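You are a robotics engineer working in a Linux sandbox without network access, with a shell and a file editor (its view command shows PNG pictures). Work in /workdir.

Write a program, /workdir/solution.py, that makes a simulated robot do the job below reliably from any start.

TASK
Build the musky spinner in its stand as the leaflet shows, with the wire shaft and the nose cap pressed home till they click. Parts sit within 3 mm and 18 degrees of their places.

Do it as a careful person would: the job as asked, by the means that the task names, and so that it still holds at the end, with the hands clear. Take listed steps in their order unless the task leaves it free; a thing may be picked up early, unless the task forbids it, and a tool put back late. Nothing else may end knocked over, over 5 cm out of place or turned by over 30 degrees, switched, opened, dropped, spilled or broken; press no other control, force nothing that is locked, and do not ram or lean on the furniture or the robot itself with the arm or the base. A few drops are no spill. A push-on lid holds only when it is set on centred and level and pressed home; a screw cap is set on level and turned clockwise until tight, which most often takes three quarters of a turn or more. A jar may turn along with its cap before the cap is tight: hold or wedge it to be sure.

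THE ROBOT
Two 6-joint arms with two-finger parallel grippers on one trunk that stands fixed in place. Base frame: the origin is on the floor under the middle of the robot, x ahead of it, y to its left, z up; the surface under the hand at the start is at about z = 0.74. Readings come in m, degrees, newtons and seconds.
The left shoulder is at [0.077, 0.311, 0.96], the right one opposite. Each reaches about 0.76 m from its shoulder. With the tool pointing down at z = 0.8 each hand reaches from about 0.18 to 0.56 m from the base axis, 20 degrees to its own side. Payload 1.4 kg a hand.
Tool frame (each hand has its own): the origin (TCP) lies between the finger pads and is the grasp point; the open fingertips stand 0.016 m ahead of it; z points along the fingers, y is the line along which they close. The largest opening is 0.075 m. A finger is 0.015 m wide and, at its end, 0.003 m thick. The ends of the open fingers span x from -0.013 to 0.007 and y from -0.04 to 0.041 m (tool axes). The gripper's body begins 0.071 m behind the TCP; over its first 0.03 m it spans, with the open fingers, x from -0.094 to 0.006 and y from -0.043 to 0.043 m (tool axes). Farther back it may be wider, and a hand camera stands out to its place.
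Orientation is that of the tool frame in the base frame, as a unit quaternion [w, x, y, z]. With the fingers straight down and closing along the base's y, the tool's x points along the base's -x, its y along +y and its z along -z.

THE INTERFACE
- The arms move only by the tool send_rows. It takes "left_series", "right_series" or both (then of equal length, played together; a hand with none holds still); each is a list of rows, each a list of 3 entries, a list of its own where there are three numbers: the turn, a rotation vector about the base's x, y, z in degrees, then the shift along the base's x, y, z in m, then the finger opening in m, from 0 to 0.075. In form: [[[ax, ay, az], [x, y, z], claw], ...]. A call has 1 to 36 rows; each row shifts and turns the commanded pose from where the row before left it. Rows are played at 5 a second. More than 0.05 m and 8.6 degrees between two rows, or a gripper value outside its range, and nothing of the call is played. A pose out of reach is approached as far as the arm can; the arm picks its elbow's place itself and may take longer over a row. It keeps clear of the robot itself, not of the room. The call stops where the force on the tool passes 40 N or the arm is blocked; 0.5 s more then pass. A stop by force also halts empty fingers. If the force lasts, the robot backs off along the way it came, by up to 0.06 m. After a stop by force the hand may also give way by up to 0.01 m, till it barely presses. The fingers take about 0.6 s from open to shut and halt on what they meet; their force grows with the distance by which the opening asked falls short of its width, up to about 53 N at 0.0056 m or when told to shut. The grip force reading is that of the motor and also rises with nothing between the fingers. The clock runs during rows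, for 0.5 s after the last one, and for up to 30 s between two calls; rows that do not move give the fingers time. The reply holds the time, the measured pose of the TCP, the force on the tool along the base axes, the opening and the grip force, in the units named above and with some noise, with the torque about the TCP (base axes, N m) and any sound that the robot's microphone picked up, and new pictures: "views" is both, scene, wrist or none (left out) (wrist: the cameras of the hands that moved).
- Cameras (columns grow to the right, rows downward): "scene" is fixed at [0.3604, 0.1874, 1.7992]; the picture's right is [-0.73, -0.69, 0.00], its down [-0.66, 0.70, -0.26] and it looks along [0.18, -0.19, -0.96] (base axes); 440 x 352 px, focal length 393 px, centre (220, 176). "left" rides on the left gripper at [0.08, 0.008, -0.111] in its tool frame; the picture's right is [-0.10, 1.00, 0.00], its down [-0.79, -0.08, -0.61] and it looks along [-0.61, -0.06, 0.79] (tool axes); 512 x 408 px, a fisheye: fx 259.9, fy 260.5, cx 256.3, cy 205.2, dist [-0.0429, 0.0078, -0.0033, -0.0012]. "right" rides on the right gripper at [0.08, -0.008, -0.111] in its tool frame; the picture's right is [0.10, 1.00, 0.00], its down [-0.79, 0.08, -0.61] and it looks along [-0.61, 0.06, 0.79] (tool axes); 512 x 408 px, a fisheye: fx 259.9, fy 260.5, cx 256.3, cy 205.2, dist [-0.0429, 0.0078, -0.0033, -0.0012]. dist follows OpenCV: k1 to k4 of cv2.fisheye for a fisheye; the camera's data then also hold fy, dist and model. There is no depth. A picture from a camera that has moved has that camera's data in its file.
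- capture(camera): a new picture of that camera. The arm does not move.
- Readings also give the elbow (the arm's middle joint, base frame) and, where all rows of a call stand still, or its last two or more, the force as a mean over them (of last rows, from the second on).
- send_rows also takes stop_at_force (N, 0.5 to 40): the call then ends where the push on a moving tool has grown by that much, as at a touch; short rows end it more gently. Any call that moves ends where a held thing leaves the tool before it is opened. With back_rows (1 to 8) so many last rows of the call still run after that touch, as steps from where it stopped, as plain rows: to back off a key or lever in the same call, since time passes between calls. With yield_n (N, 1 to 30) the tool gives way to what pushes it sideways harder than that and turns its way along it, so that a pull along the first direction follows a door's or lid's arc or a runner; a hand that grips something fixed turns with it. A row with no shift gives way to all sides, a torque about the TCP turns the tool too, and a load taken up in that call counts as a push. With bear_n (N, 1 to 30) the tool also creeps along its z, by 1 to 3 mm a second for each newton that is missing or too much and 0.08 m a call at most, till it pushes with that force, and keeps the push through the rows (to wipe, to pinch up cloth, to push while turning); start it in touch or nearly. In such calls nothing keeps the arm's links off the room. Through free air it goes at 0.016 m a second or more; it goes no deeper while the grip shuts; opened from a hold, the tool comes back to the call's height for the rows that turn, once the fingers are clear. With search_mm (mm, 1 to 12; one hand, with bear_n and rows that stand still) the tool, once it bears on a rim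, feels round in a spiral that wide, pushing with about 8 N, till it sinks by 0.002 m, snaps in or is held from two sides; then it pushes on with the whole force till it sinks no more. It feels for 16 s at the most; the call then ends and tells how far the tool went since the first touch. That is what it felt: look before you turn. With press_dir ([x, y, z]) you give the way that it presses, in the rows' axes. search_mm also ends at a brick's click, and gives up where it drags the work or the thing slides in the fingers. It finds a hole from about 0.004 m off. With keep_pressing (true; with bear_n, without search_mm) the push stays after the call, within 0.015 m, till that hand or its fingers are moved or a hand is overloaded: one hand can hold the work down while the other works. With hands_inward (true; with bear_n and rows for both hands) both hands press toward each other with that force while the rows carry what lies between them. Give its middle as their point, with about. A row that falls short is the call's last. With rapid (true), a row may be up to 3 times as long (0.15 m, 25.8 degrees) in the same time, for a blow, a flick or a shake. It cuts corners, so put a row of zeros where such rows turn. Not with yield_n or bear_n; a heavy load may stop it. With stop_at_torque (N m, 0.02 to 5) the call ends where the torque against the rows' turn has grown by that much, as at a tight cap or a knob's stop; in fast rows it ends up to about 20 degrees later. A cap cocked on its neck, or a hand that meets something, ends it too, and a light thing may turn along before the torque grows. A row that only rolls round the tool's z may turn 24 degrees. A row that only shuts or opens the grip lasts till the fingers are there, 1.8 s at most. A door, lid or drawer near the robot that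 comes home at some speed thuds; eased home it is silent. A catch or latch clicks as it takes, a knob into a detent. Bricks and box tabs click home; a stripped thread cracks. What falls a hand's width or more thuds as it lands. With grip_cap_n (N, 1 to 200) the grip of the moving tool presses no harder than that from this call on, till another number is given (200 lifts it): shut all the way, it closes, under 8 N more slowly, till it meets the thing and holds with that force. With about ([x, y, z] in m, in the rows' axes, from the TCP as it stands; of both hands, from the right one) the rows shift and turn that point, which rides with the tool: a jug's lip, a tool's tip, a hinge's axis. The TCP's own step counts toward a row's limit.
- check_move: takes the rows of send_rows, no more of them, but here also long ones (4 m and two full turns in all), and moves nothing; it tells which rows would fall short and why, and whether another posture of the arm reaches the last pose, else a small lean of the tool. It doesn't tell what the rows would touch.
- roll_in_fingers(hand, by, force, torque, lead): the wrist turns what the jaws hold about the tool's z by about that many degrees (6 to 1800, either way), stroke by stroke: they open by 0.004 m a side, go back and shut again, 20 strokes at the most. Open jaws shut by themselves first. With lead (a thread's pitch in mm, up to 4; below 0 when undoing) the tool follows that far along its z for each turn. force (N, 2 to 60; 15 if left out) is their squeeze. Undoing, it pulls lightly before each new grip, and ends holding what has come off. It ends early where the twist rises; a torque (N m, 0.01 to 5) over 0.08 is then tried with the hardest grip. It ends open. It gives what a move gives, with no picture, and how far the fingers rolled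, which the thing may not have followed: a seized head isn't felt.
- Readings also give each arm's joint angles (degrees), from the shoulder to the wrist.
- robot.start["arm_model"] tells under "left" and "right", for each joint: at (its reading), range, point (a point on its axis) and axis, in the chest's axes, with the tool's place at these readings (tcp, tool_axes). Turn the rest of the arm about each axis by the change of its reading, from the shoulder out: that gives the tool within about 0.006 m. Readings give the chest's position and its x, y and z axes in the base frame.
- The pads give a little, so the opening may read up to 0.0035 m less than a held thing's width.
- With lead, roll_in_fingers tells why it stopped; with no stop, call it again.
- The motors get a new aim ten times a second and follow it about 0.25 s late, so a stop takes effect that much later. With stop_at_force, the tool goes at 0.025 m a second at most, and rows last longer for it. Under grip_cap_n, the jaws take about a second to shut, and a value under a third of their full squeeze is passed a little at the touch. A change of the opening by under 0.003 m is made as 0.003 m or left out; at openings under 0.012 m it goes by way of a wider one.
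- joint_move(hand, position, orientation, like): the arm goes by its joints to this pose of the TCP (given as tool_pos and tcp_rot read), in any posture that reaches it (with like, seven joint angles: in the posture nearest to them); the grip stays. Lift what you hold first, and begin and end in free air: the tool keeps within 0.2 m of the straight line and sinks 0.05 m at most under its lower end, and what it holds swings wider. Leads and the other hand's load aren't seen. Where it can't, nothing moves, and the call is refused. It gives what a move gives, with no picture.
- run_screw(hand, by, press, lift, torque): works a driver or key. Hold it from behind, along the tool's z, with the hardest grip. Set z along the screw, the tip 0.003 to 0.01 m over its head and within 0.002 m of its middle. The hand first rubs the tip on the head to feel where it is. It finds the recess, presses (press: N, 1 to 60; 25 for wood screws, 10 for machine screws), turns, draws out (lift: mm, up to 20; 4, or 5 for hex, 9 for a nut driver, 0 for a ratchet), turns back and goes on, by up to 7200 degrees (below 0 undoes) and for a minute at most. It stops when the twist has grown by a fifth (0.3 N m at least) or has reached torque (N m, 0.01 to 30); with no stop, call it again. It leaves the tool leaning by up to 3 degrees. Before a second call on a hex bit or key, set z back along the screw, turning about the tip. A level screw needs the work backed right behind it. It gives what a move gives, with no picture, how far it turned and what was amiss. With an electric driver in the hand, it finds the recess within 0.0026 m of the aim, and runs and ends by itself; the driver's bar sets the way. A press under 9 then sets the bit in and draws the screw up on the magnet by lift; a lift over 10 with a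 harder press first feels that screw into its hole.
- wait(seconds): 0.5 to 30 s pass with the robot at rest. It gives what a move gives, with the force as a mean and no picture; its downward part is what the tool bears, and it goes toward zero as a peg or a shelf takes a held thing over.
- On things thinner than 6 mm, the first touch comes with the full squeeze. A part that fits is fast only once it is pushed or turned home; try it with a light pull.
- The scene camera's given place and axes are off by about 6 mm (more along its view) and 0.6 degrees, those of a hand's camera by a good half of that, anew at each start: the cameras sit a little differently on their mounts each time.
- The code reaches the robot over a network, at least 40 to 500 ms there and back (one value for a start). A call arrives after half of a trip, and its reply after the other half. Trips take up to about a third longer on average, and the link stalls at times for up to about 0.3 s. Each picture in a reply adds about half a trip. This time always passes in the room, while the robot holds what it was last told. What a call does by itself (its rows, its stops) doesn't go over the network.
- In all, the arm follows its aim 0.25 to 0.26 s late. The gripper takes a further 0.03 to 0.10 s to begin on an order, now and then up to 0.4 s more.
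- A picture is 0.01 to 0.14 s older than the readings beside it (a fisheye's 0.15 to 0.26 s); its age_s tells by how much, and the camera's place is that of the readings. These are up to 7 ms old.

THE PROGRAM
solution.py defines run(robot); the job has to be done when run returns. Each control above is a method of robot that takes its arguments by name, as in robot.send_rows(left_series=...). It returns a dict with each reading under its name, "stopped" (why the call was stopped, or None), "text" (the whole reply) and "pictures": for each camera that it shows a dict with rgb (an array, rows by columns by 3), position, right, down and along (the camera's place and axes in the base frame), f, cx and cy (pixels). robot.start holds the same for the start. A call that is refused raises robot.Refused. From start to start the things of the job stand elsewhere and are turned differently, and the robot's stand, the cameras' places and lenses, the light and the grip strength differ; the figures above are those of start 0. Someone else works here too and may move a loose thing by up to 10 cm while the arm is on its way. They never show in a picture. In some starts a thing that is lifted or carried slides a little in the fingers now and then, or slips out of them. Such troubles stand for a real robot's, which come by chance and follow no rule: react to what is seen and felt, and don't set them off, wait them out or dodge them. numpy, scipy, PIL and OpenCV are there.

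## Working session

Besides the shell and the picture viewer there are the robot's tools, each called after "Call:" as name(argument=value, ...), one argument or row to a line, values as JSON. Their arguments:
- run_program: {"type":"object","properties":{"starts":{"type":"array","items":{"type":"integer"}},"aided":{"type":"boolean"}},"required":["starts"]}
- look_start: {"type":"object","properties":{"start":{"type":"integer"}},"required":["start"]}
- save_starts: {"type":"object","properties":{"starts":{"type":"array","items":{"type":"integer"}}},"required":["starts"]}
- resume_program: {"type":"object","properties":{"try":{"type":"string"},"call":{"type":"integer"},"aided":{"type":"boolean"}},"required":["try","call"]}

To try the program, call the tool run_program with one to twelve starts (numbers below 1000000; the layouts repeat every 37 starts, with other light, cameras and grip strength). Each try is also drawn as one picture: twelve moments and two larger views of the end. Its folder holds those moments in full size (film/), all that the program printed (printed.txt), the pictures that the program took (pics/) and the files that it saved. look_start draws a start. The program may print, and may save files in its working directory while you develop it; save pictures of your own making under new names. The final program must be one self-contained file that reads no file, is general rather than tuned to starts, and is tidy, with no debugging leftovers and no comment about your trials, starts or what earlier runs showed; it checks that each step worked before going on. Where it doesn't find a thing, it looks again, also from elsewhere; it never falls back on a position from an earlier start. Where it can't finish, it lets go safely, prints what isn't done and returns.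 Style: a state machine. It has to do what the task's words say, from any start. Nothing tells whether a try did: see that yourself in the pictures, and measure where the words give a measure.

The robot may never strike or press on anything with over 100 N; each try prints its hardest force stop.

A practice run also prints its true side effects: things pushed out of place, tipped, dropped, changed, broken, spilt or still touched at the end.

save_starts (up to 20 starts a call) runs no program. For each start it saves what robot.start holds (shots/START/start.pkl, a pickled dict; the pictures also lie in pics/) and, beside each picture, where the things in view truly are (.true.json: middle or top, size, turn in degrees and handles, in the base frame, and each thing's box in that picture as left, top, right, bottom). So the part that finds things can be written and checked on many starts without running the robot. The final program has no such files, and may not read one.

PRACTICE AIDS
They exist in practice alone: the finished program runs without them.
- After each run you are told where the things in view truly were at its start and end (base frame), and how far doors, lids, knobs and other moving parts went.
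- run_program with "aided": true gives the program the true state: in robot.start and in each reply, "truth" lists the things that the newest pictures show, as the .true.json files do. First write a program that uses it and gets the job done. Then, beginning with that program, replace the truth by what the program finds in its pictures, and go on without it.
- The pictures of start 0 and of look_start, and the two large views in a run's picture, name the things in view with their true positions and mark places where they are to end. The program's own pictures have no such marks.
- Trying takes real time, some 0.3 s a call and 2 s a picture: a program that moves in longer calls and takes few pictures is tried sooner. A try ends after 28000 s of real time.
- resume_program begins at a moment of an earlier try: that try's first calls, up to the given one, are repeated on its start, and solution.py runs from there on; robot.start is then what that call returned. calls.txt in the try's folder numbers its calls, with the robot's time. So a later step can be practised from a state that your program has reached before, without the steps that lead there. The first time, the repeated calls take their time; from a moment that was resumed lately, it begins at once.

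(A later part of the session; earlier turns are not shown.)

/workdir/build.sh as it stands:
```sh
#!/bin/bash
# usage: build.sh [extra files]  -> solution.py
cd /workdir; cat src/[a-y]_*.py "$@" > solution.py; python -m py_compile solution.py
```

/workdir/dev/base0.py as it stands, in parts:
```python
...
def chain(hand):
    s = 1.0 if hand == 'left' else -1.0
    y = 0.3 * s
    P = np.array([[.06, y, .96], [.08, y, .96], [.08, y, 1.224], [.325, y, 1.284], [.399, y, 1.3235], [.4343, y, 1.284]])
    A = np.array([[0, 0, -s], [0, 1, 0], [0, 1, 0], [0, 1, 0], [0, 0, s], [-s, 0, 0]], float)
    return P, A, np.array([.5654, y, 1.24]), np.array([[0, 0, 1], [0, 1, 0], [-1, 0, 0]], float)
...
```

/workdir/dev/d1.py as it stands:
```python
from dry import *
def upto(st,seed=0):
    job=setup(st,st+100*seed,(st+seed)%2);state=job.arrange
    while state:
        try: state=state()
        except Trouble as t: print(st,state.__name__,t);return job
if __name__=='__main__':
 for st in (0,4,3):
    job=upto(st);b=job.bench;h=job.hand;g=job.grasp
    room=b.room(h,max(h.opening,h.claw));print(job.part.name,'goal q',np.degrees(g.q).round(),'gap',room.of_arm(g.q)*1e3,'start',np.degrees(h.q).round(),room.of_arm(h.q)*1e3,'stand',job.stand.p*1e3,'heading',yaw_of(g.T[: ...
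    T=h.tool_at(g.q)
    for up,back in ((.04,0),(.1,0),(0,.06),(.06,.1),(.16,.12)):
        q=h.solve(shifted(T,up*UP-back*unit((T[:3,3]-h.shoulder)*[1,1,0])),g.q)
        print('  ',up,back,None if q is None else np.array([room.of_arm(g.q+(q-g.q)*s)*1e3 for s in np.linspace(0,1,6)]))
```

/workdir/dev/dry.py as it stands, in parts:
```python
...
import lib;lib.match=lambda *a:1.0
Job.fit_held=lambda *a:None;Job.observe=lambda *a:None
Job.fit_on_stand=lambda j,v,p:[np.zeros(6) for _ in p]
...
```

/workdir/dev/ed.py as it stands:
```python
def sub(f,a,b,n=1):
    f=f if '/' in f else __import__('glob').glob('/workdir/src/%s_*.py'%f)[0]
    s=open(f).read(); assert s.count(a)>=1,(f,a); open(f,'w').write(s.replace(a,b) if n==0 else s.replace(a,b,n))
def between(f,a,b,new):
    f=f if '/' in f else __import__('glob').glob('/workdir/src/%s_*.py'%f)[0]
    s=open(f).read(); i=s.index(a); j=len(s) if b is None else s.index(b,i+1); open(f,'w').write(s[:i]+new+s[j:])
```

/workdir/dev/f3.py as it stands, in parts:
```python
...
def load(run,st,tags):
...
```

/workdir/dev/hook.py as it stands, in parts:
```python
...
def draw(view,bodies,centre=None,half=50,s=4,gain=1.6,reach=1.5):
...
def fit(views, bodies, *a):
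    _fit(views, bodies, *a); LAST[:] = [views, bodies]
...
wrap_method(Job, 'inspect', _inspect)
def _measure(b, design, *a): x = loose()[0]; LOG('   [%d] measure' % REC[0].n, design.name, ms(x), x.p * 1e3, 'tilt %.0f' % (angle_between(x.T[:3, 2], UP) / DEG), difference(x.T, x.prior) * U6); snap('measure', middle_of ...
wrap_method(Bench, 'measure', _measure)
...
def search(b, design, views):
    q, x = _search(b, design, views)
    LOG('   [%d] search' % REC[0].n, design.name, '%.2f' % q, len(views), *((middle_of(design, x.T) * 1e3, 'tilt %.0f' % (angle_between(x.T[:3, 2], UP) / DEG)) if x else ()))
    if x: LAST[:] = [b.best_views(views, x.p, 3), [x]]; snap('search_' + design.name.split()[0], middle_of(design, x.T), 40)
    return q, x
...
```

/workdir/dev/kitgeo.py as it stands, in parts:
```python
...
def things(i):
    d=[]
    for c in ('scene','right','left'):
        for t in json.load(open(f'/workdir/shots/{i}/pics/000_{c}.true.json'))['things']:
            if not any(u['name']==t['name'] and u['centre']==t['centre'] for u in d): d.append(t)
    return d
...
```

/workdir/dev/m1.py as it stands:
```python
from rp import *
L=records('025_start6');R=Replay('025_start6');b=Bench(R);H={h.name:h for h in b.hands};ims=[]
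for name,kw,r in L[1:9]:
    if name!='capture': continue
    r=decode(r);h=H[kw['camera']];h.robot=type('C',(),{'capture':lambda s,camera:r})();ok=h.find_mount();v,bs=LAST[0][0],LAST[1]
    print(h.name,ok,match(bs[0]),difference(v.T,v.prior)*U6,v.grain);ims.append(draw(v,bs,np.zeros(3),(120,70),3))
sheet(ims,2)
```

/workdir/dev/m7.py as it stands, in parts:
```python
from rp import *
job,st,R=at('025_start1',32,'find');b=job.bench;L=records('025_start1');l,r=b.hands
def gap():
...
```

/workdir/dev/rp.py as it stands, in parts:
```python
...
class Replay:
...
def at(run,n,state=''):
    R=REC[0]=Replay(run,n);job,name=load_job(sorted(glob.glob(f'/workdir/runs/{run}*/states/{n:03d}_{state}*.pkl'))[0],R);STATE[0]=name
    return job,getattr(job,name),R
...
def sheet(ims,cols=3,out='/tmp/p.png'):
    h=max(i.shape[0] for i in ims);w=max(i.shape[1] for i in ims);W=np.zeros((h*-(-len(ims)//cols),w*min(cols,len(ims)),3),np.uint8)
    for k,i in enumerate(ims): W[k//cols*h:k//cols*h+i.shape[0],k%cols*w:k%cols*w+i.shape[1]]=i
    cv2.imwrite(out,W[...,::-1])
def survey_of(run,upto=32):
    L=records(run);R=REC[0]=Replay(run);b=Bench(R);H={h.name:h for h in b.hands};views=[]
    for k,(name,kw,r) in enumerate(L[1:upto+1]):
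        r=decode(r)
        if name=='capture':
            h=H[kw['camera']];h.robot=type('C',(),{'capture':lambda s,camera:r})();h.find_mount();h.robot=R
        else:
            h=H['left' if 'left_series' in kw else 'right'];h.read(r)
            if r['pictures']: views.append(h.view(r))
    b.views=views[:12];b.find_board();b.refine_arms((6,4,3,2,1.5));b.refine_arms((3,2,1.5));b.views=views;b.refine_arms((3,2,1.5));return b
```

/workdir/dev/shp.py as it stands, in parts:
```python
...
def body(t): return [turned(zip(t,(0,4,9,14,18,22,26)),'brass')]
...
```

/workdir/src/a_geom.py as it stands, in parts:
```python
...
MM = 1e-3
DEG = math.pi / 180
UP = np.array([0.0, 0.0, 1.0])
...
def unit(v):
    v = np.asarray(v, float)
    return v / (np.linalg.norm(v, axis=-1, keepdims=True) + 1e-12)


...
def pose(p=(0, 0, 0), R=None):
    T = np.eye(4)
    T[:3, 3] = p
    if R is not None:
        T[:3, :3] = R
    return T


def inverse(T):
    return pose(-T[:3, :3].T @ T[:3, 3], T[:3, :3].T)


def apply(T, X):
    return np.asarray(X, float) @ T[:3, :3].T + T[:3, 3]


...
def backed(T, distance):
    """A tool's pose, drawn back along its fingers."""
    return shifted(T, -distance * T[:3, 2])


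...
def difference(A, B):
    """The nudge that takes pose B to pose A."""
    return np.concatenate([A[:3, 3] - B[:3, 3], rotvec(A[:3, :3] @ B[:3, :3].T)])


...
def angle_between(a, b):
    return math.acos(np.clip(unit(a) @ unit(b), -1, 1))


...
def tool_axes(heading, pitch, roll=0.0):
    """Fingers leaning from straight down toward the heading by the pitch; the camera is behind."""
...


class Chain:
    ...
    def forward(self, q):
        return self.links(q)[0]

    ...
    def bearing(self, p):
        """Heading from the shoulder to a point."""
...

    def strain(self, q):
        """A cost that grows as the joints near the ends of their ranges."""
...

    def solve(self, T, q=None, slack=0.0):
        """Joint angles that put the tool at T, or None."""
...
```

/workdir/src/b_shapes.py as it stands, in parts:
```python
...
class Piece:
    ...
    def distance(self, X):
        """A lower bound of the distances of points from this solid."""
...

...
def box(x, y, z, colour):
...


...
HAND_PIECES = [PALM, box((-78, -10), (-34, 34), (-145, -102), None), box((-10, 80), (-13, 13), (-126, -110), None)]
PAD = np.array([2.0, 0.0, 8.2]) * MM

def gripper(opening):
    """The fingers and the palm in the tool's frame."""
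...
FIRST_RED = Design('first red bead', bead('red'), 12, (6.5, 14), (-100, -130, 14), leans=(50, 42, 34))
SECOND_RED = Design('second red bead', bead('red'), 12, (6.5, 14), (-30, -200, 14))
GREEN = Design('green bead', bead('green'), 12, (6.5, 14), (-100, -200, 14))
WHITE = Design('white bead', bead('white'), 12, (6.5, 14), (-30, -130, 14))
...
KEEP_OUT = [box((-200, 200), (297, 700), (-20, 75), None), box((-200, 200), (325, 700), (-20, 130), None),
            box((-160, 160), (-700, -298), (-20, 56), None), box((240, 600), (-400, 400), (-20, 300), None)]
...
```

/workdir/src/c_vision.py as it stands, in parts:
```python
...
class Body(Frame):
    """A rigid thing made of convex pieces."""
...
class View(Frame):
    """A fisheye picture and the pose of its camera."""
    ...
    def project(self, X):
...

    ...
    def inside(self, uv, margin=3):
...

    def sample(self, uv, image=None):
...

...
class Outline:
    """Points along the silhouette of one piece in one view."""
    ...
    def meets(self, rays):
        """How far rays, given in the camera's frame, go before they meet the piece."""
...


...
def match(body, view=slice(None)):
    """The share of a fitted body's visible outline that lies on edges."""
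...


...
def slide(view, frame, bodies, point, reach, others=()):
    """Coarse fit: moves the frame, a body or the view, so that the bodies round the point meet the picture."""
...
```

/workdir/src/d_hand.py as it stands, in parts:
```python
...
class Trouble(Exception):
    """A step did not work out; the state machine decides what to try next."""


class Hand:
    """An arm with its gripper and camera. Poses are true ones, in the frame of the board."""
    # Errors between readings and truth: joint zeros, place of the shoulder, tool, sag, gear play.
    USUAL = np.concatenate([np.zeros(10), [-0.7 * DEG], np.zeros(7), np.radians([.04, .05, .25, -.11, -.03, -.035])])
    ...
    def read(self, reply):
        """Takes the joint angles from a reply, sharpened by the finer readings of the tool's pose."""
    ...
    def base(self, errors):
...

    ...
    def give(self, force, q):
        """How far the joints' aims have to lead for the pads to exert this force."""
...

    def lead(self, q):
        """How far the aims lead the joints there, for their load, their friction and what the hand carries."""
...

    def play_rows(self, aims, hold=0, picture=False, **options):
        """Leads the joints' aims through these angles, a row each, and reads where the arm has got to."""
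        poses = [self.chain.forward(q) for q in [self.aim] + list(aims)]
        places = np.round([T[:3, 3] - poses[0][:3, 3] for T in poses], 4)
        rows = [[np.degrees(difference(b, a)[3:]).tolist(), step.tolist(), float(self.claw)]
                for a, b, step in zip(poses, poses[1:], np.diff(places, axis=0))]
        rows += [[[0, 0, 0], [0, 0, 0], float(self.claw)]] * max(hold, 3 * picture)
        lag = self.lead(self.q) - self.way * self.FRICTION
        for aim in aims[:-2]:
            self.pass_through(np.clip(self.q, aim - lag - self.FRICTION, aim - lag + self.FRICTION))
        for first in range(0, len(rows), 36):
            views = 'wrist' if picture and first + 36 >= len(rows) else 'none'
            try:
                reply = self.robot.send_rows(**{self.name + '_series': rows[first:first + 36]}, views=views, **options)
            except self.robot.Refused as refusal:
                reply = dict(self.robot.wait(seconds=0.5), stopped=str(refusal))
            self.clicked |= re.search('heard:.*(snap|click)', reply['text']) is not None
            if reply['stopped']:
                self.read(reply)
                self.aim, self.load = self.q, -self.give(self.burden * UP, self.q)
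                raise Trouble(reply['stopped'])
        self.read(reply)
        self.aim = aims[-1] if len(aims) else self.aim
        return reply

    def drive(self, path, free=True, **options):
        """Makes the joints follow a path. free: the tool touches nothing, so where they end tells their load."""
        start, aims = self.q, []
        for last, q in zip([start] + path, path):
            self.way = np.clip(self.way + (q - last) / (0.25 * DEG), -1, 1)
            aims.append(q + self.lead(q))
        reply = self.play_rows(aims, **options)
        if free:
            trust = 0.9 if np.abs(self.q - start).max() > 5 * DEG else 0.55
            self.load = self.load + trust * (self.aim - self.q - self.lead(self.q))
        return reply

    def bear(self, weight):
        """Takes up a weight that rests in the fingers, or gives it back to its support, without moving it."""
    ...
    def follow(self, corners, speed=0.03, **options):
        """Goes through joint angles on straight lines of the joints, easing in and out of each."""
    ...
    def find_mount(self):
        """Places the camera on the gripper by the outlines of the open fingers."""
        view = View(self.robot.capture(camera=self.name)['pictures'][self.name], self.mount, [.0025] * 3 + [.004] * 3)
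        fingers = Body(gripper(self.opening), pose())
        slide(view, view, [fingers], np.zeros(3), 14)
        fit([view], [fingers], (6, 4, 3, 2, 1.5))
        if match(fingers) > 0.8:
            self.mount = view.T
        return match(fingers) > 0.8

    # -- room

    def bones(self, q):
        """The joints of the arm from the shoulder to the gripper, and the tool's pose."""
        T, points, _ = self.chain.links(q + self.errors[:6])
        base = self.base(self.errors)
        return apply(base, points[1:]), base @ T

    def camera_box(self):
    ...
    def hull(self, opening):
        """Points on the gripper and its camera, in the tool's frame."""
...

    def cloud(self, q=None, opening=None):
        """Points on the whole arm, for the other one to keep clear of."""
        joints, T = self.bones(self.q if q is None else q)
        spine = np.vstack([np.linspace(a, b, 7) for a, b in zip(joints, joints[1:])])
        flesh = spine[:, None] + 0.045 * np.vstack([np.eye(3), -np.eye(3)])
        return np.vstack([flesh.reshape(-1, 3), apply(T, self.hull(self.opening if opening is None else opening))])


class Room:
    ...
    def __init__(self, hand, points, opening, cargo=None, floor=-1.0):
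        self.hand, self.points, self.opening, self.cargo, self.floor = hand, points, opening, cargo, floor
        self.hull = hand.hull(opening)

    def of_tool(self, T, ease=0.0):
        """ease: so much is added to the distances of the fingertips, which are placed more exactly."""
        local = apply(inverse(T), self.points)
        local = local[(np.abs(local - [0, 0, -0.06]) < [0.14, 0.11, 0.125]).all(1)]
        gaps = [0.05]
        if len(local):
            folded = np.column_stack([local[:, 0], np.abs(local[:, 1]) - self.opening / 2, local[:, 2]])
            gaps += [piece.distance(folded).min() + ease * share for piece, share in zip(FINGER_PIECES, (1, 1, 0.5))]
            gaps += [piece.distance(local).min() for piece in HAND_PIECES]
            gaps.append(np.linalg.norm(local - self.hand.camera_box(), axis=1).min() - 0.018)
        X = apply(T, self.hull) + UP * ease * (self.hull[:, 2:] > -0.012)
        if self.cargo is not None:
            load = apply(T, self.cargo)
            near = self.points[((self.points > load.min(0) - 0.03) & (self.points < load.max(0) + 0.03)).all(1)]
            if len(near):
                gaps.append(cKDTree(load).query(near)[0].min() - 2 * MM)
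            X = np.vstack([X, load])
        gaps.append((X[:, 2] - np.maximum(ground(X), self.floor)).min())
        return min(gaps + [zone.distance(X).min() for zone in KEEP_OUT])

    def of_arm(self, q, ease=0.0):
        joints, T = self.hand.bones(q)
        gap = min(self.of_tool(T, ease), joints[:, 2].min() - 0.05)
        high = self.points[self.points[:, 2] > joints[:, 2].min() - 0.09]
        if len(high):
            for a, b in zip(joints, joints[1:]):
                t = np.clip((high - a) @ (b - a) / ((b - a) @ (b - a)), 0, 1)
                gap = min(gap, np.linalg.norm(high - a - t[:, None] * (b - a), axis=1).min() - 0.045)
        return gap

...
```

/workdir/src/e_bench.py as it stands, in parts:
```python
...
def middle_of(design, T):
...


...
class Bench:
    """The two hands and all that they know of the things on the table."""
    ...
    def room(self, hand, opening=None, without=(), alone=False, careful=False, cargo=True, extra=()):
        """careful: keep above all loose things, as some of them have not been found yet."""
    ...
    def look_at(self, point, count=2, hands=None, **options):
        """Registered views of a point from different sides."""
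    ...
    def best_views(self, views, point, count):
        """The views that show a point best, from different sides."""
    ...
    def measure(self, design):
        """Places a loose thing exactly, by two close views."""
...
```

```bash
cd /workdir && cat > /tmp/exp.py <<'E'
def run(robot):
    import pickle
    b = Bench(robot); L, R = b.hands; rng = np.random.default_rng(1); out = []
    def rows(h, qs):
        P = [h.chain.forward(q) for q in [h.aim] + qs]
        return [[np.degrees(difference(y, x)[3:]).tolist(), difference(y, x)[:3].tolist(), .075] for x, y in zip(P, P[1:])]
    def rand(h, c, s):
        while True:
            p = np.array(c) + rng.uniform(-1, 1, 3) * s
            q = h.chain.solve(pose(p, tool_axes(h.chain.bearing(p) + rng.uniform(-70, 70) * DEG, rng.uniform(0, 80) * DEG, rng.uniform(-20, 20) * DEG)))
            if q is not None and h.chain.strain(q) < 1.5: return q
    R.follow([np.radians([-12, -5, 100, 50, 90, 0])], hold=2)
    for k in range(7):
        L.follow([L.chain.solve(pose([.42 + .015 * k, .1 - .02 * k, 1.0 + .01 * (k % 3)], tool_axes((-70 + 12 * k) * DEG, (60 - 15 * (k % 3)) * DEG)))], hold=2)
        for i in range(16):
            q = rand(R, L.chain.forward(L.q)[:3, 3] + [-.04, 0, 0.02], [.08, .04, .1]) if i < 12 else rand(R, [.17, -.1, .9], [.1, .15, .15])
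            qs = [R.aim + (q - R.aim) * s for s in np.linspace(.3, 1, 36)]
            r = robot.check_move(right_series=rows(R, qs)); out.append((L.q, qs, r['text']))
            if k == 0 and i in (0, 13): print(r.keys(), r['text'][:500])
    r = robot.check_move(right_series=rows(R, [R.aim + .02])); print(r['text'][:400])
    pickle.dump(out, open('out.pkl', 'wb'))
E
./build.sh /tmp/exp.py
```

```text
(no output)
```

Call:
run_program(
  starts=[1],
)

```text
start 1: the program crashed; ended at 25 s after 86 calls; force stops 0; side effects: none; picture: runs/026_start1/film.png
truly, at the start (base frame, m): wire stand middle [0.476, -0.031, 0.78], turned 92.0 degrees; silicone skirt middle [0.446, 0.266, 0.773], turned -154.0 degrees; bullet weight middle [0.396, 0.154, 0.774], turned -91.0 degrees; glass bead middle [0.38, -0.106, 0.769], turned -91.0 degrees; brass body middle [0.418, 0.223, 0.776], turned -91.0 degrees; glass bead middle [0.378, -0.176, 0.769], turned -91.0 degrees; large twin spoon middle [0.587, -0.205, 0.775], turned -117.0 degrees; glass bead middle [0.45, -0.107, 0.769], turned -91.0 degrees; glass bead middle [0.448, -0.177, 0.769], turned -91.0 degrees; small twin spoon middle [0.419, 0.152, 0.76], turned -171.0 degrees; wire shaft middle [0.576, 0.145, 0.865], turned -91.0 degrees; nose cap middle [0.476, 0.162, 0.776], turned -91.0 degrees; teal t-shirt middle [0.476, 0.464, 0.779], its own corners (two of the hem, then the upper outer ends) [[0.471, 0.383, 0.746], [0.453, 0.459, 0.745], [0.574, 0.481, 0.745], [0.403, 0.403, 0.747]], the middle of its top edge [0.529, 0.556, 0.746], 17% lying open; shallow basket middle [0.486, 0.455, 0.78], turned 0.0 degrees; spinner kit board middle [0.483, 0.022, 0.77], turned -91.0 degrees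; folded teal t-shirt middle [0.482, -0.402, 0.792], turned -90.0 degrees
truly, at the end (base frame, m): wire stand middle [0.476, -0.031, 0.78], turned 92.0 degrees; silicone skirt middle [0.446, 0.266, 0.773], turned -154.0 degrees; bullet weight middle [0.396, 0.154, 0.774], turned -91.0 degrees; glass bead middle [0.38, -0.106, 0.769], turned -91.0 degrees; brass body middle [0.418, 0.223, 0.776], turned -91.0 degrees; glass bead middle [0.378, -0.176, 0.769], turned -91.0 degrees; large twin spoon middle [0.587, -0.205, 0.775], turned -117.0 degrees; glass bead middle [0.45, -0.107, 0.769], turned -91.0 degrees; glass bead middle [0.448, -0.177, 0.769], turned -91.0 degrees; small twin spoon middle [0.419, 0.152, 0.76], turned -171.0 degrees; wire shaft middle [0.576, 0.145, 0.865], turned -91.0 degrees; nose cap middle [0.476, 0.162, 0.776], turned -91.0 degrees; folded teal t-shirt middle [0.482, -0.402, 0.792], turned -90.0 degrees; spinner kit board middle [0.483, 0.022, 0.77], turned -91.0 degrees; folded teal t-shirt middle [0.487, -0.407, 0.771], turned -89.0 degrees; folded teal t-shirt middle [0.489, -0.403, 0.75], turned -91.0 degrees
dict_keys(['stopped', 'text', 'every row is in reach', 'pictures']) every row is in reach
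dict_keys(['stopped', 'text', 'every row is in reach', 'pictures']) every row is in reach
Traceback (most recent call last):
  File "solution.py", line 2046, in run
    L.follow([L.chain.solve(pose([.42 + .015 * k, .1 - .02 * k, 1.0 + .01 * (k % 3)], tool_axes((-70 + 12 * k) * DEG, (60 - 15 * (k % 3)) * DEG)))], hold=2)
    ~~~~~~~~^^^^^^^^^^^^^^^^^^^^^^^^^^^^^^^^^^^^^^^^^^^^^^^^^^^^^^^^^^^^^^^^^^^^^^^^^^^^^^^^^^^^^^^^^^^^^^^^^^^^^^^^^^^^^^^^^^^^^^^^^^^^^^^^^^^^^^^^^^^^^^^^
  File "solution.py", line 814, in follow
    mid = self.chain.forward((last + q) / 2)
                              ~~~~~^~~
TypeError: unsupported operand type(s) for +: 'float' and 'NoneType'
```

```bash
cd /workdir && python - <<'E'
s=open('/tmp/exp.py').read()
s=s.replace("L.follow([L.chain.solve(pose([.42 + .015 * k, .1 - .02 * k, 1.0 + .01 * (k % 3)], tool_axes((-70 + 12 * k) * DEG, (60 - 15 * (k % 3)) * DEG)))], hold=2)","L.follow([rand(L, [.43, .06, 1.0], [.05, .06, .02])], hold=2)")
s=s.replace("for k in range(7)","for k in range(12)").replace("if k == 0 and i in (0, 13): print(r.keys(), r['text'][:500])","pickle.dump(out, open('out.pkl', 'wb'))").replace("rand(R, [.17, -.1, .9], [.1, .15, .15])","rand(R, [.17, -.05, .9], [.1, .15, .12])")
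s=s.replace("    r = robot.check_move(right_series=rows(R, [R.aim + .02])); print(r['text'][:400])\n","")
open('/tmp/exp.py','w').write(s)
E
./build.sh /tmp/exp.py
```

```text
(no output)
```

Call:
run_program(
  starts=[1],
)

```text
start 1: the program ran to its end; ended at 78 s after 205 calls; force stops 0; side effects: none; picture: runs/027_start1/film.png
truly, at the start (base frame, m): wire stand middle [0.476, -0.031, 0.78], turned 92.0 degrees; silicone skirt middle [0.446, 0.266, 0.773], turned -154.0 degrees; bullet weight middle [0.396, 0.154, 0.774], turned -91.0 degrees; glass bead middle [0.38, -0.106, 0.769], turned -91.0 degrees; brass body middle [0.418, 0.223, 0.776], turned -91.0 degrees; glass bead middle [0.378, -0.176, 0.769], turned -91.0 degrees; large twin spoon middle [0.587, -0.205, 0.775], turned -117.0 degrees; glass bead middle [0.45, -0.107, 0.769], turned -91.0 degrees; glass bead middle [0.448, -0.177, 0.769], turned -91.0 degrees; small twin spoon middle [0.419, 0.152, 0.76], turned -171.0 degrees; wire shaft middle [0.576, 0.145, 0.865], turned -91.0 degrees; nose cap middle [0.476, 0.162, 0.776], turned -91.0 degrees; teal t-shirt middle [0.476, 0.464, 0.779], its own corners (two of the hem, then the upper outer ends) [[0.471, 0.383, 0.746], [0.453, 0.459, 0.745], [0.574, 0.481, 0.745], [0.403, 0.403, 0.747]], the middle of its top edge [0.529, 0.556, 0.746], 17% lying open; shallow basket middle [0.486, 0.455, 0.78], turned 0.0 degrees; spinner kit board middle [0.483, 0.022, 0.77], turned -91.0 degrees; folded teal t-shirt middle [0.482, -0.402, 0.792], turned -90.0 degrees
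truly, at the end (base frame, m): wire stand middle [0.476, -0.031, 0.78], turned 92.0 degrees; silicone skirt middle [0.446, 0.266, 0.773], turned -154.0 degrees; bullet weight middle [0.396, 0.154, 0.774], turned -91.0 degrees; glass bead middle [0.38, -0.106, 0.769], turned -91.0 degrees; brass body middle [0.418, 0.223, 0.776], turned -91.0 degrees; glass bead middle [0.378, -0.176, 0.769], turned -91.0 degrees; large twin spoon middle [0.587, -0.205, 0.775], turned -117.0 degrees; glass bead middle [0.45, -0.107, 0.769], turned -91.0 degrees; glass bead middle [0.448, -0.177, 0.769], turned -91.0 degrees; small twin spoon middle [0.419, 0.152, 0.76], turned -171.0 degrees; wire shaft middle [0.576, 0.145, 0.865], turned -91.0 degrees; nose cap middle [0.476, 0.162, 0.776], turned -91.0 degrees; folded teal t-shirt middle [0.482, -0.402, 0.792], turned -90.0 degrees; folded teal t-shirt middle [0.487, -0.407, 0.771], turned -89.0 degrees; spinner kit board middle [0.483, 0.022, 0.77], turned -91.0 degrees; folded teal t-shirt middle [0.489, -0.403, 0.75], turned -91.0 degrees
```

```bash
cd /workdir/dev && cat > m8.py <<'E'
from rp import *
out=pickle.load(open(glob.glob('/workdir/runs/027*')[0]+'/out.pkl','rb'))
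b=Bench(Replay('025_start1'));l,r=b.hands
for h in b.hands: h.errors=h.errors*0;h.origin=np.array([0,0,0.])
KEEP_OUT[:]=[];shown=set();arm=[];ok=[];body=[];okb=[]
def gaps(ql,q):
    A=l.bones(ql);B=r.bones(q)
    sp=lambda j:np.vstack([np.linspace(a,c,9) for a,c in zip(j,j[1:])])
    ha,hb=apply(A[1],l.hull(.075)),apply(B[1],r.hull(.075));d=lambda x,y:cKDTree(x).query(y)[0].min()
    return np.array([d(ha,hb),min(d(sp(A[0]),hb),d(sp(B[0]),ha)),d(sp(A[0]),sp(B[0]))])*1e3
for ql,qs,t in out:
    m=re.search(r'row (\d+): ([^;)]*)',t)
    why=m.group(2) if m else t
    if why not in shown: shown.add(why);print(repr(t[:330]))
    k=int(m.group(1))-1 if m else 35
    if 'other arm' in why: arm.append(gaps(ql,qs[k]))
    elif not m: ok.append(np.min([gaps(ql,q) for q in qs[8::3]],0))
    j,T=r.bones(qs[k]);X=np.vstack([apply(T,r.hull(.075)),j[2:]]);p=X[np.linalg.norm(X[:,:2],axis=1).argmin()]
    if 'body' in why: body.append(p)
    elif not m and p[0]<.2: okb.append(p)
print('hand-hand, hand-spine, spine-spine at the refusal');a=np.array(arm);print(a[np.argsort(-np.min(a-[0,45,90],1))][:12].round().tolist(),len(a))
o=np.array(ok);print('ok',o[np.argsort(np.min(o-[0,45,90],1))][:8].round().tolist())
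print('body',np.array(body).round(3).tolist());print('ok',np.array(okb).round(2).tolist())
E
python m8.py
```

```text
'right hand would fall short: row 25, 26, 27, 28, 29, 30, 31, 32, 33, 34, 35, 36 (row 25: the arm would meet the other arm; short by 0.009 m and 0.0 degrees; no clear posture reaches the last pose from here; it does with the tool turned by [10.0, -10.0, 4.0] degrees about the base axes)'
'every row is in reach'
"right hand would fall short: row 36 (row 36: the arm would meet the robot's body; short by 0.008 m and 3.0 degrees; no clear posture reaches the last pose from here; it does with the tool turned by [-8.0, 13.0, 0.0] degrees about the base axes)"
hand-hand, hand-spine, spine-spine at the refusal
[[81.0, 69.0, 168.0], [71.0, 64.0, 165.0], [65.0, 61.0, 153.0], [52.0, 58.0, 125.0], [50.0, 58.0, 173.0], [55.0, 57.0, 119.0], [61.0, 57.0, 133.0], [11.0, 59.0, 149.0], [16.0, 73.0, 100.0], [19.0, 80.0, 99.0], [58.0, 52.0, 135.0], [28.0, 52.0, 130.0]] 100
ok [[1.0, 22.0, 101.0], [1.0, 23.0, 102.0], [1.0, 25.0, 133.0], [0.0, 26.0, 117.0], [0.0, 27.0, 99.0], [1.0, 27.0, 111.0], [0.0, 32.0, 108.0], [1.0, 33.0, 119.0]]
body [[0.122, -0.033, 0.9], [0.131, 0.066, 0.932], [0.055, -0.149, 0.937], [0.165, -0.111, 1.034], [0.118, 0.018, 0.876], [0.135, 0.014, 0.918], [0.152, 0.018, 0.783], [0.099, -0.006, 0.958], [0.151, -0.07, 0.939], [0.165, -0.054, 0.898], [0.059, 0.023, 0.937], [0.091, -0.015, 0.935], [0.037, -0.037, 0.979], [0.054, -0.111, 0.931], [0.136, 0.001, 0.872]]
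ok [[0.06, -0.06, 0.96], [0.03, 0.02, 1.06], [0.18, -0.13, 1.01], [0.19, -0.03, 0.98], [0.09, 0.02, 0.93], [0.06, -0.02, 1.0], [0.11, -0.03, 1.04], [0.06, -0.04, 0.97], [0.08, 0.01, 1.02], [0.17, -0.05, 0.88], [0.13, -0.04, 1.01], [0.16, -0.12, 1.07], [0.12, -0.02, 1.0], [0.19, 0.04, 1.11], [0.17, -0.08, 0.89], [0.14, -0.08, 1.06], [0.14, -0.03, 0.96], [0.16, -0.0, 0.91], [0.04, -0.04, 1.04], [0.18, -0.02, 1.13], [0.19, -0.05, 1.03], [0.19, -0.03, 0.97], [0.1, -0.13, 0.88], [0.16, -0.02, 1.06], [0.18, -0.05, 1.04], [0.18, -0.0, 1.07], [0.18, 0.0, 1.09], [0.06, 0.02, 0.88], [0.08, -0.1, 0.95], [0.15, -0.05, 1.01], [0.11, -0.02, 0.98], [0.09, -0.02, 1.02], [0.15, -0.12, 1.05]]
```

```bash
cd /workdir
cd dev && cat > e1.py <<'E'
from ed import *
sub('d','''    """A step did not work out; the state machine decides what to try next."""
''','''    """A step did not work out; the state machine decides what to try next."""


class Shortfall(Trouble):
    """An arm could not follow its rows, and has ended elsewhere."""
''')
sub('d','''            if reply['stopped']:
                self.read(reply)
                self.aim, self.load = self.q, -self.give(self.burden * UP, self.q)
                raise Trouble(reply['stopped'])
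''','''            if reply['stopped'] or 'out of reach' in reply['text']:
                self.read(self.robot.wait(seconds=0.5))
                self.aim, self.load = self.q, -self.give(self.burden * UP, self.q)
                raise Trouble(reply['stopped']) if reply['stopped'] else Shortfall(f'the {self.name} arm falls short')
''')
sub('d','''            self.load = self.load + trust * (self.aim - self.q - self.lead(self.q))
''','''            self.load = self.load + trust * (self.aim - self.q - self.lead(self.q))
            if np.abs(self.load).max() > 3 * DEG and not self.burden:
                self.aim, self.load = self.q + self.way * self.FRICTION, np.zeros(6)
''')
between('d','''        view = View(self.robot.capture(camera=self.name)['pictures'][self.name], self.mount''','''    # -- room''','''        picture, fits = self.robot.capture(camera=self.name)['pictures'][self.name], []
        for nearer in np.arange(-12, 13, 3) * MM:
            view = View(picture, backed(self.mount, -nearer), [3 * MM] * 3 + [0.25 * DEG] * 3)
            fingers = Body(gripper(self.opening), pose())
            slide(view, view, [fingers], np.zeros(3), 18)
            fit([view], [fingers], (6, 4, 3))
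            view.prior, view.x = self.mount, np.linalg.solve(view.basis, difference(view.T, self.mount))
            fit([view], [fingers], (3, 2, 1.5))
            fits.append((match(fingers), view.T))
        quality, mount = max(fits, key=lambda found: found[0])
        if quality > 0.8:
            self.mount = mount
        return quality > 0.8

''')
sub('d',"flesh = spine[:, None] + 0.045 * np.vstack([np.eye(3), -np.eye(3)])","flesh = spine[:, None] + LIMB * np.vstack([np.eye(3), -np.eye(3)])")
sub('d',"self.points[:, 2] > joints[:, 2].min() - 0.09]","self.points[:, 2] > joints[:, 2].min() - 0.1]")
sub('d',"axis=1).min() - 0.045)","axis=1).min() - LIMB)")
sub('d','''        return min(gaps + [zone.distance(X).min() for zone in KEEP_OUT])''','''        gaps.append(TRUNK.distance(apply(self.to_robot, X)).min())
        return min(gaps + [zone.distance(X).min() for zone in KEEP_OUT])''')
sub('d','''        self.hull = hand.hull(opening)
''','''        self.hull, self.to_robot = hand.hull(opening), inverse(hand.base(hand.errors))
''')
sub('b','''PAD = np.array''','''TRUNK = box((-200, 160), (-170, 170), (500, 1030), None)
LIMB = 56 * MM
PAD = np.array''')
E
python e1.py && python m1.py && sed -i 's/^Job.fit_held=/Bench.find_bore=lambda *a:None;Job.fit_held=/' dry.py && timeout 500 python - <<'E'
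import sys;sys.argv=['x']
from d1 import *
for st in (4,10,12):
    job=upto(st);b=job.bench
    import traceback
    tb=sys.last_traceback if hasattr(sys,'last_traceback') else None
    for h in b.hands: print(h.name,np.degrees(h.q).round(),b.room(h,max(h.opening,h.claw)).of_arm(h.q)*1e3,h.held is not None)
E
```

```text
left True 0.5168716019597547 [-0.14 -3.98  1.07  0.12  0.05  0.  ] 2.349590539932251
right True 0.9743589743589743 [-3.73 -1.07  9.61 -0.01 -0.02  0.08] 1.4293041229248047
right True 0.5187060921280472 [-2.41  1.47  4.15 -0.03  0.02 -0.  ] 1.359952449798584
right True 0.5209287486461379 [-2.57 -0.87  4.32  0.02  0.04  0.04] 1.5919896364212036
The spinner is built.Traceback (most recent call last):
  File "<stdin>", line 4, in <module>
AttributeError: 'NoneType' object has no attribute 'bench'
```

```bash
cd /workdir/dev && cat >> ../src/c_vision.py <<'E'


def sphere(count):
    """Directions spread evenly all round."""
    k = np.arange(count)
    z, a = 1 - (2 * k + 1) / count, k * math.pi * (3 - math.sqrt(5))
    return np.column_stack([np.sqrt(1 - z * z) * np.cos(a), np.sqrt(1 - z * z) * np.sin(a), z])


def bore_evidence(view, centre, radius, axes, others):
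    """For each direction of a bead's bore: how well the small hole on top and the funnel below explain dark spots."""
    normals = sphere(1200)
    facing = normals @ unit(view.p - centre)
    X = centre + radius * normals
    seen = (facing > 0.4) & view.inside(view.project(X))
    rays = unit(apply(inverse(view.T), X))
    for o in (Outline(view, body, piece, 8.0) for body in others + view.own for piece in body.pieces):
        if len(o.X) and o.piece.kind == 'solid':
            seen &= o.meets(rays) > np.linalg.norm(centre - view.p) - radius
    if seen.sum() < 100:
        return np.zeros(len(axes))
    normals, facing = normals[seen], facing[seen]
    light = np.log(view.sample(view.project(X[seen])).max(1) + 5)
    terms = np.column_stack([np.ones(len(normals))] + [normals[:, i] * normals[:, j] for i in range(3) for j in range(i + 1)]
                            + list(normals.T))
    weight = facing
    for _ in range(6):
        dark = terms @ np.linalg.lstsq(terms * weight[:, None], light * weight, rcond=1e-3)[0] - light
        weight = facing / (1 + (dark / 0.06) ** 2)
    along = axes @ normals.T
    spots = (along > math.cos(15 * DEG)) | (along < -math.cos(27 * DEG))
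    return spots @ (facing * (np.clip(dark, 0, 0.25) - 0.06))
E
cat > m9.py <<'E'
from rp import *
ims=[];A=sphere(1500)
def test(views,P,tag,gain=2):
    S=[bore_evidence(v,P,6.5*MM,A,[]) for v in views];s=sum(S);a=A[s.argmax()]
    print(tag,'axis',a,'tilt %.0f'%(angle_between(a,UP)/DEG),'score %.2f'%s.max(),np.array([x[s.argmax()] for x in S]),'flip %.2f'%s[A@a<-.9].max(),'other %.2f'%s[np.abs(A@a)<.9].max(),'up %.2f'%s[A[:,2]>.99].max())
    for v in views:
        im=draw(v,None,P,16,7,gain=gain);c=v.project(P).astype(int)
        for sg,col in ((1,(0,255,255)),(-1,(255,255,0))):
            if sg*a@(v.p-P)>0:
                u=(v.project(P+sg*a*.0065)-(v.project(P)-16).astype(int)+.5)*7;cv2.circle(im,(int(224-u[0]),int(224-u[1])),3,col,-1)
        ims.append(im)
for n,s in ((435,'find'),(484,'choose'),(586,'choose'),(589,'choose')):
    job,st,R=at('025_start1',n,s);b=job.bench;d=SECOND_RED
    if s=='find': views=b.look_at(b.missing[d],distances=(0.3,0.26,0.36),without=[d]);P=np.array([-30.65,-199.2,20])*MM
    else:
        try: b.measure(d)
        except Exception as e: print(repr(e)[:80]);continue
        views=LAST[0];P=middle_of(d,b.things[d].T)
    test(views,P,n)
b=survey_of('024_start0') if 0 else survey_of('021')
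for d in (GREEN,WHITE,FIRST_RED,SECOND_RED):
    P=d.seat+UP*.006;views=b.best_views(b.views,P,3);x=Body(d.pieces,pose(d.seat),[.002]*3+[0]*3);fit(views,[x]);test(views,x.p+UP*.006,d.name+str(np.array([np.linalg.norm(v.p-P) for v in views])),1.4 if d is WHITE else 2)
sheet(ims,6)
E
python m9.py 2>&1 | grep -v '^ *\[' | cut -c1-200
```

```text
435 axis [ 0.18 -0.66 -0.73] tilt 137 score 2.98 [2.9  0.08] flip 2.79 other 1.49 up -0.64
484 axis [0.12 0.99 0.07] tilt 86 score 2.26 [0.43 1.83] flip 2.21 other 1.28 up -1.14
586 axis [-0.81  0.33  0.48] tilt 61 score 3.15 [3.11 0.04] flip 3.13 other 0.70 up -1.30
589 axis [ 0.8  -0.45 -0.4 ] tilt 113 score 3.82 [ 3.86 -0.04] flip 3.47 other 1.04 up -1.11
Traceback (most recent call last):
  File "/workdir/dev/m9.py", line 20, in <module>
    b=survey_of('024_start0') if 0 else survey_of('021')
                                        ~~~~~~~~~^^^^^^^
  File "/workdir/dev/rp.py", line 29, in survey_of
    L=records(run);R=REC[0]=Replay(run);b=Bench(R);H={h.name:h for h in b.hands};views=[]
                                          ~~~~~^^^
  File "sol", line 1093, in __init__
  File "sol", line 704, in __init__
KeyError: 'left'
```

View /tmp/p.png

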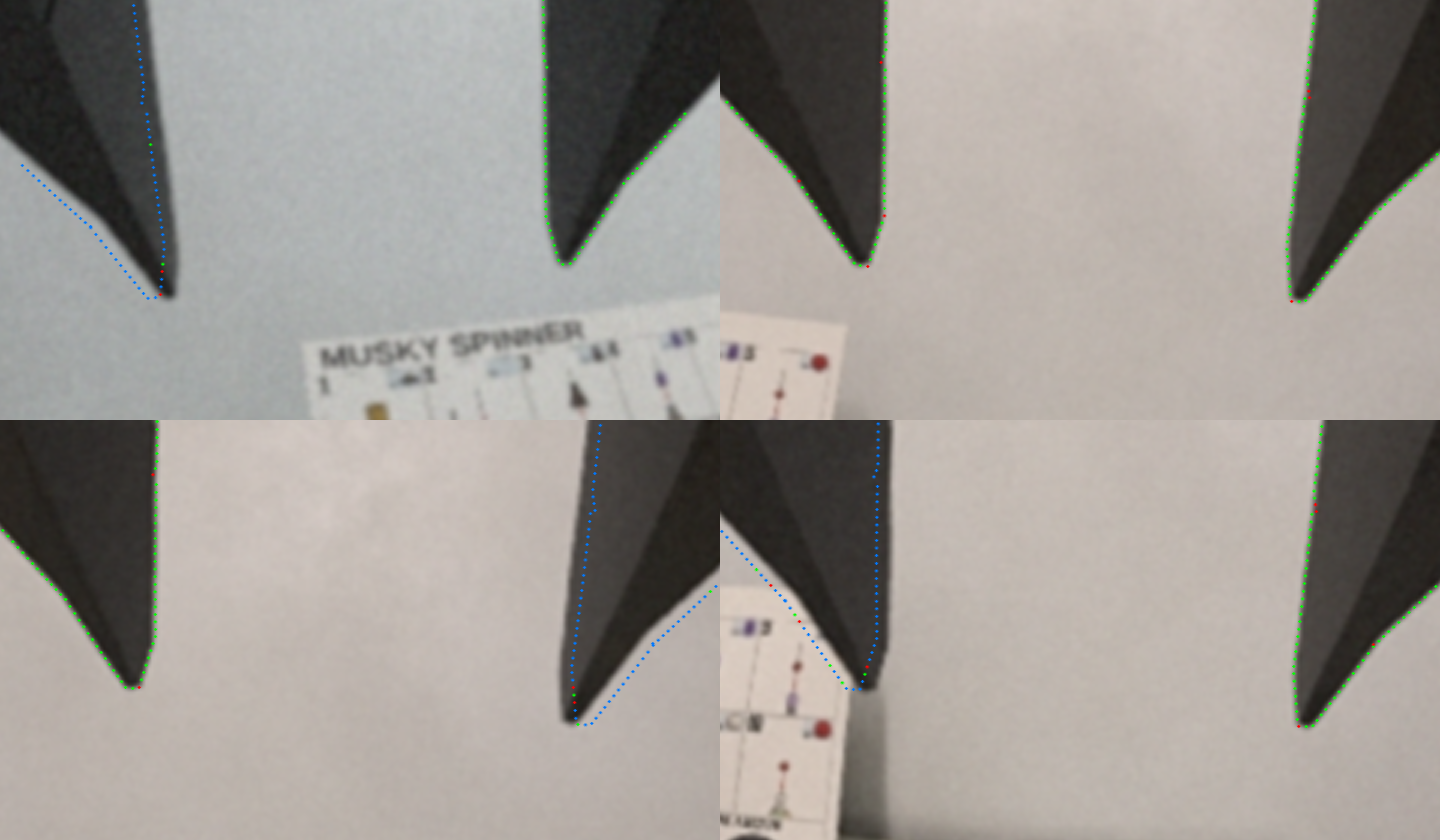

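```bash
cd /workdir/dev && sed -i "s/b=survey_of('024_start0') if 0 else survey_of('021')/b=survey_of('025_start1',28)/" m9.py && sed -i 's/h.read(r)$/h.read(r)/' rp.py && python m9.py 2>&1 | grep -v '^ *\[' | cut -c1-200 | tail -4
```

```text
green bead[0.23 0.29 0.31] axis [ 0.03  0.06 -1.  ] tilt 176 score 8.06 [3.45 2.16 2.45] flip 5.78 other 2.27 up 5.17
white bead[0.21 0.28 0.33] axis [ 0.11  0.03 -0.99] tilt 174 score 6.04 [ 4.17  2.23 -0.37] flip 5.06 other 1.07 up 5.06
first red bead[0.23 0.32 0.36] axis [ 0.03  0.06 -1.  ] tilt 176 score 4.57 [2.4  1.46 0.7 ] flip 4.14 other 1.20 up 3.97
second red bead[0.27 0.28 0.32] axis [ 0.03  0.06 -1.  ] tilt 176 score 4.28 [1.48 1.48 1.32] flip 4.10 other -0.01 up 3.64
```

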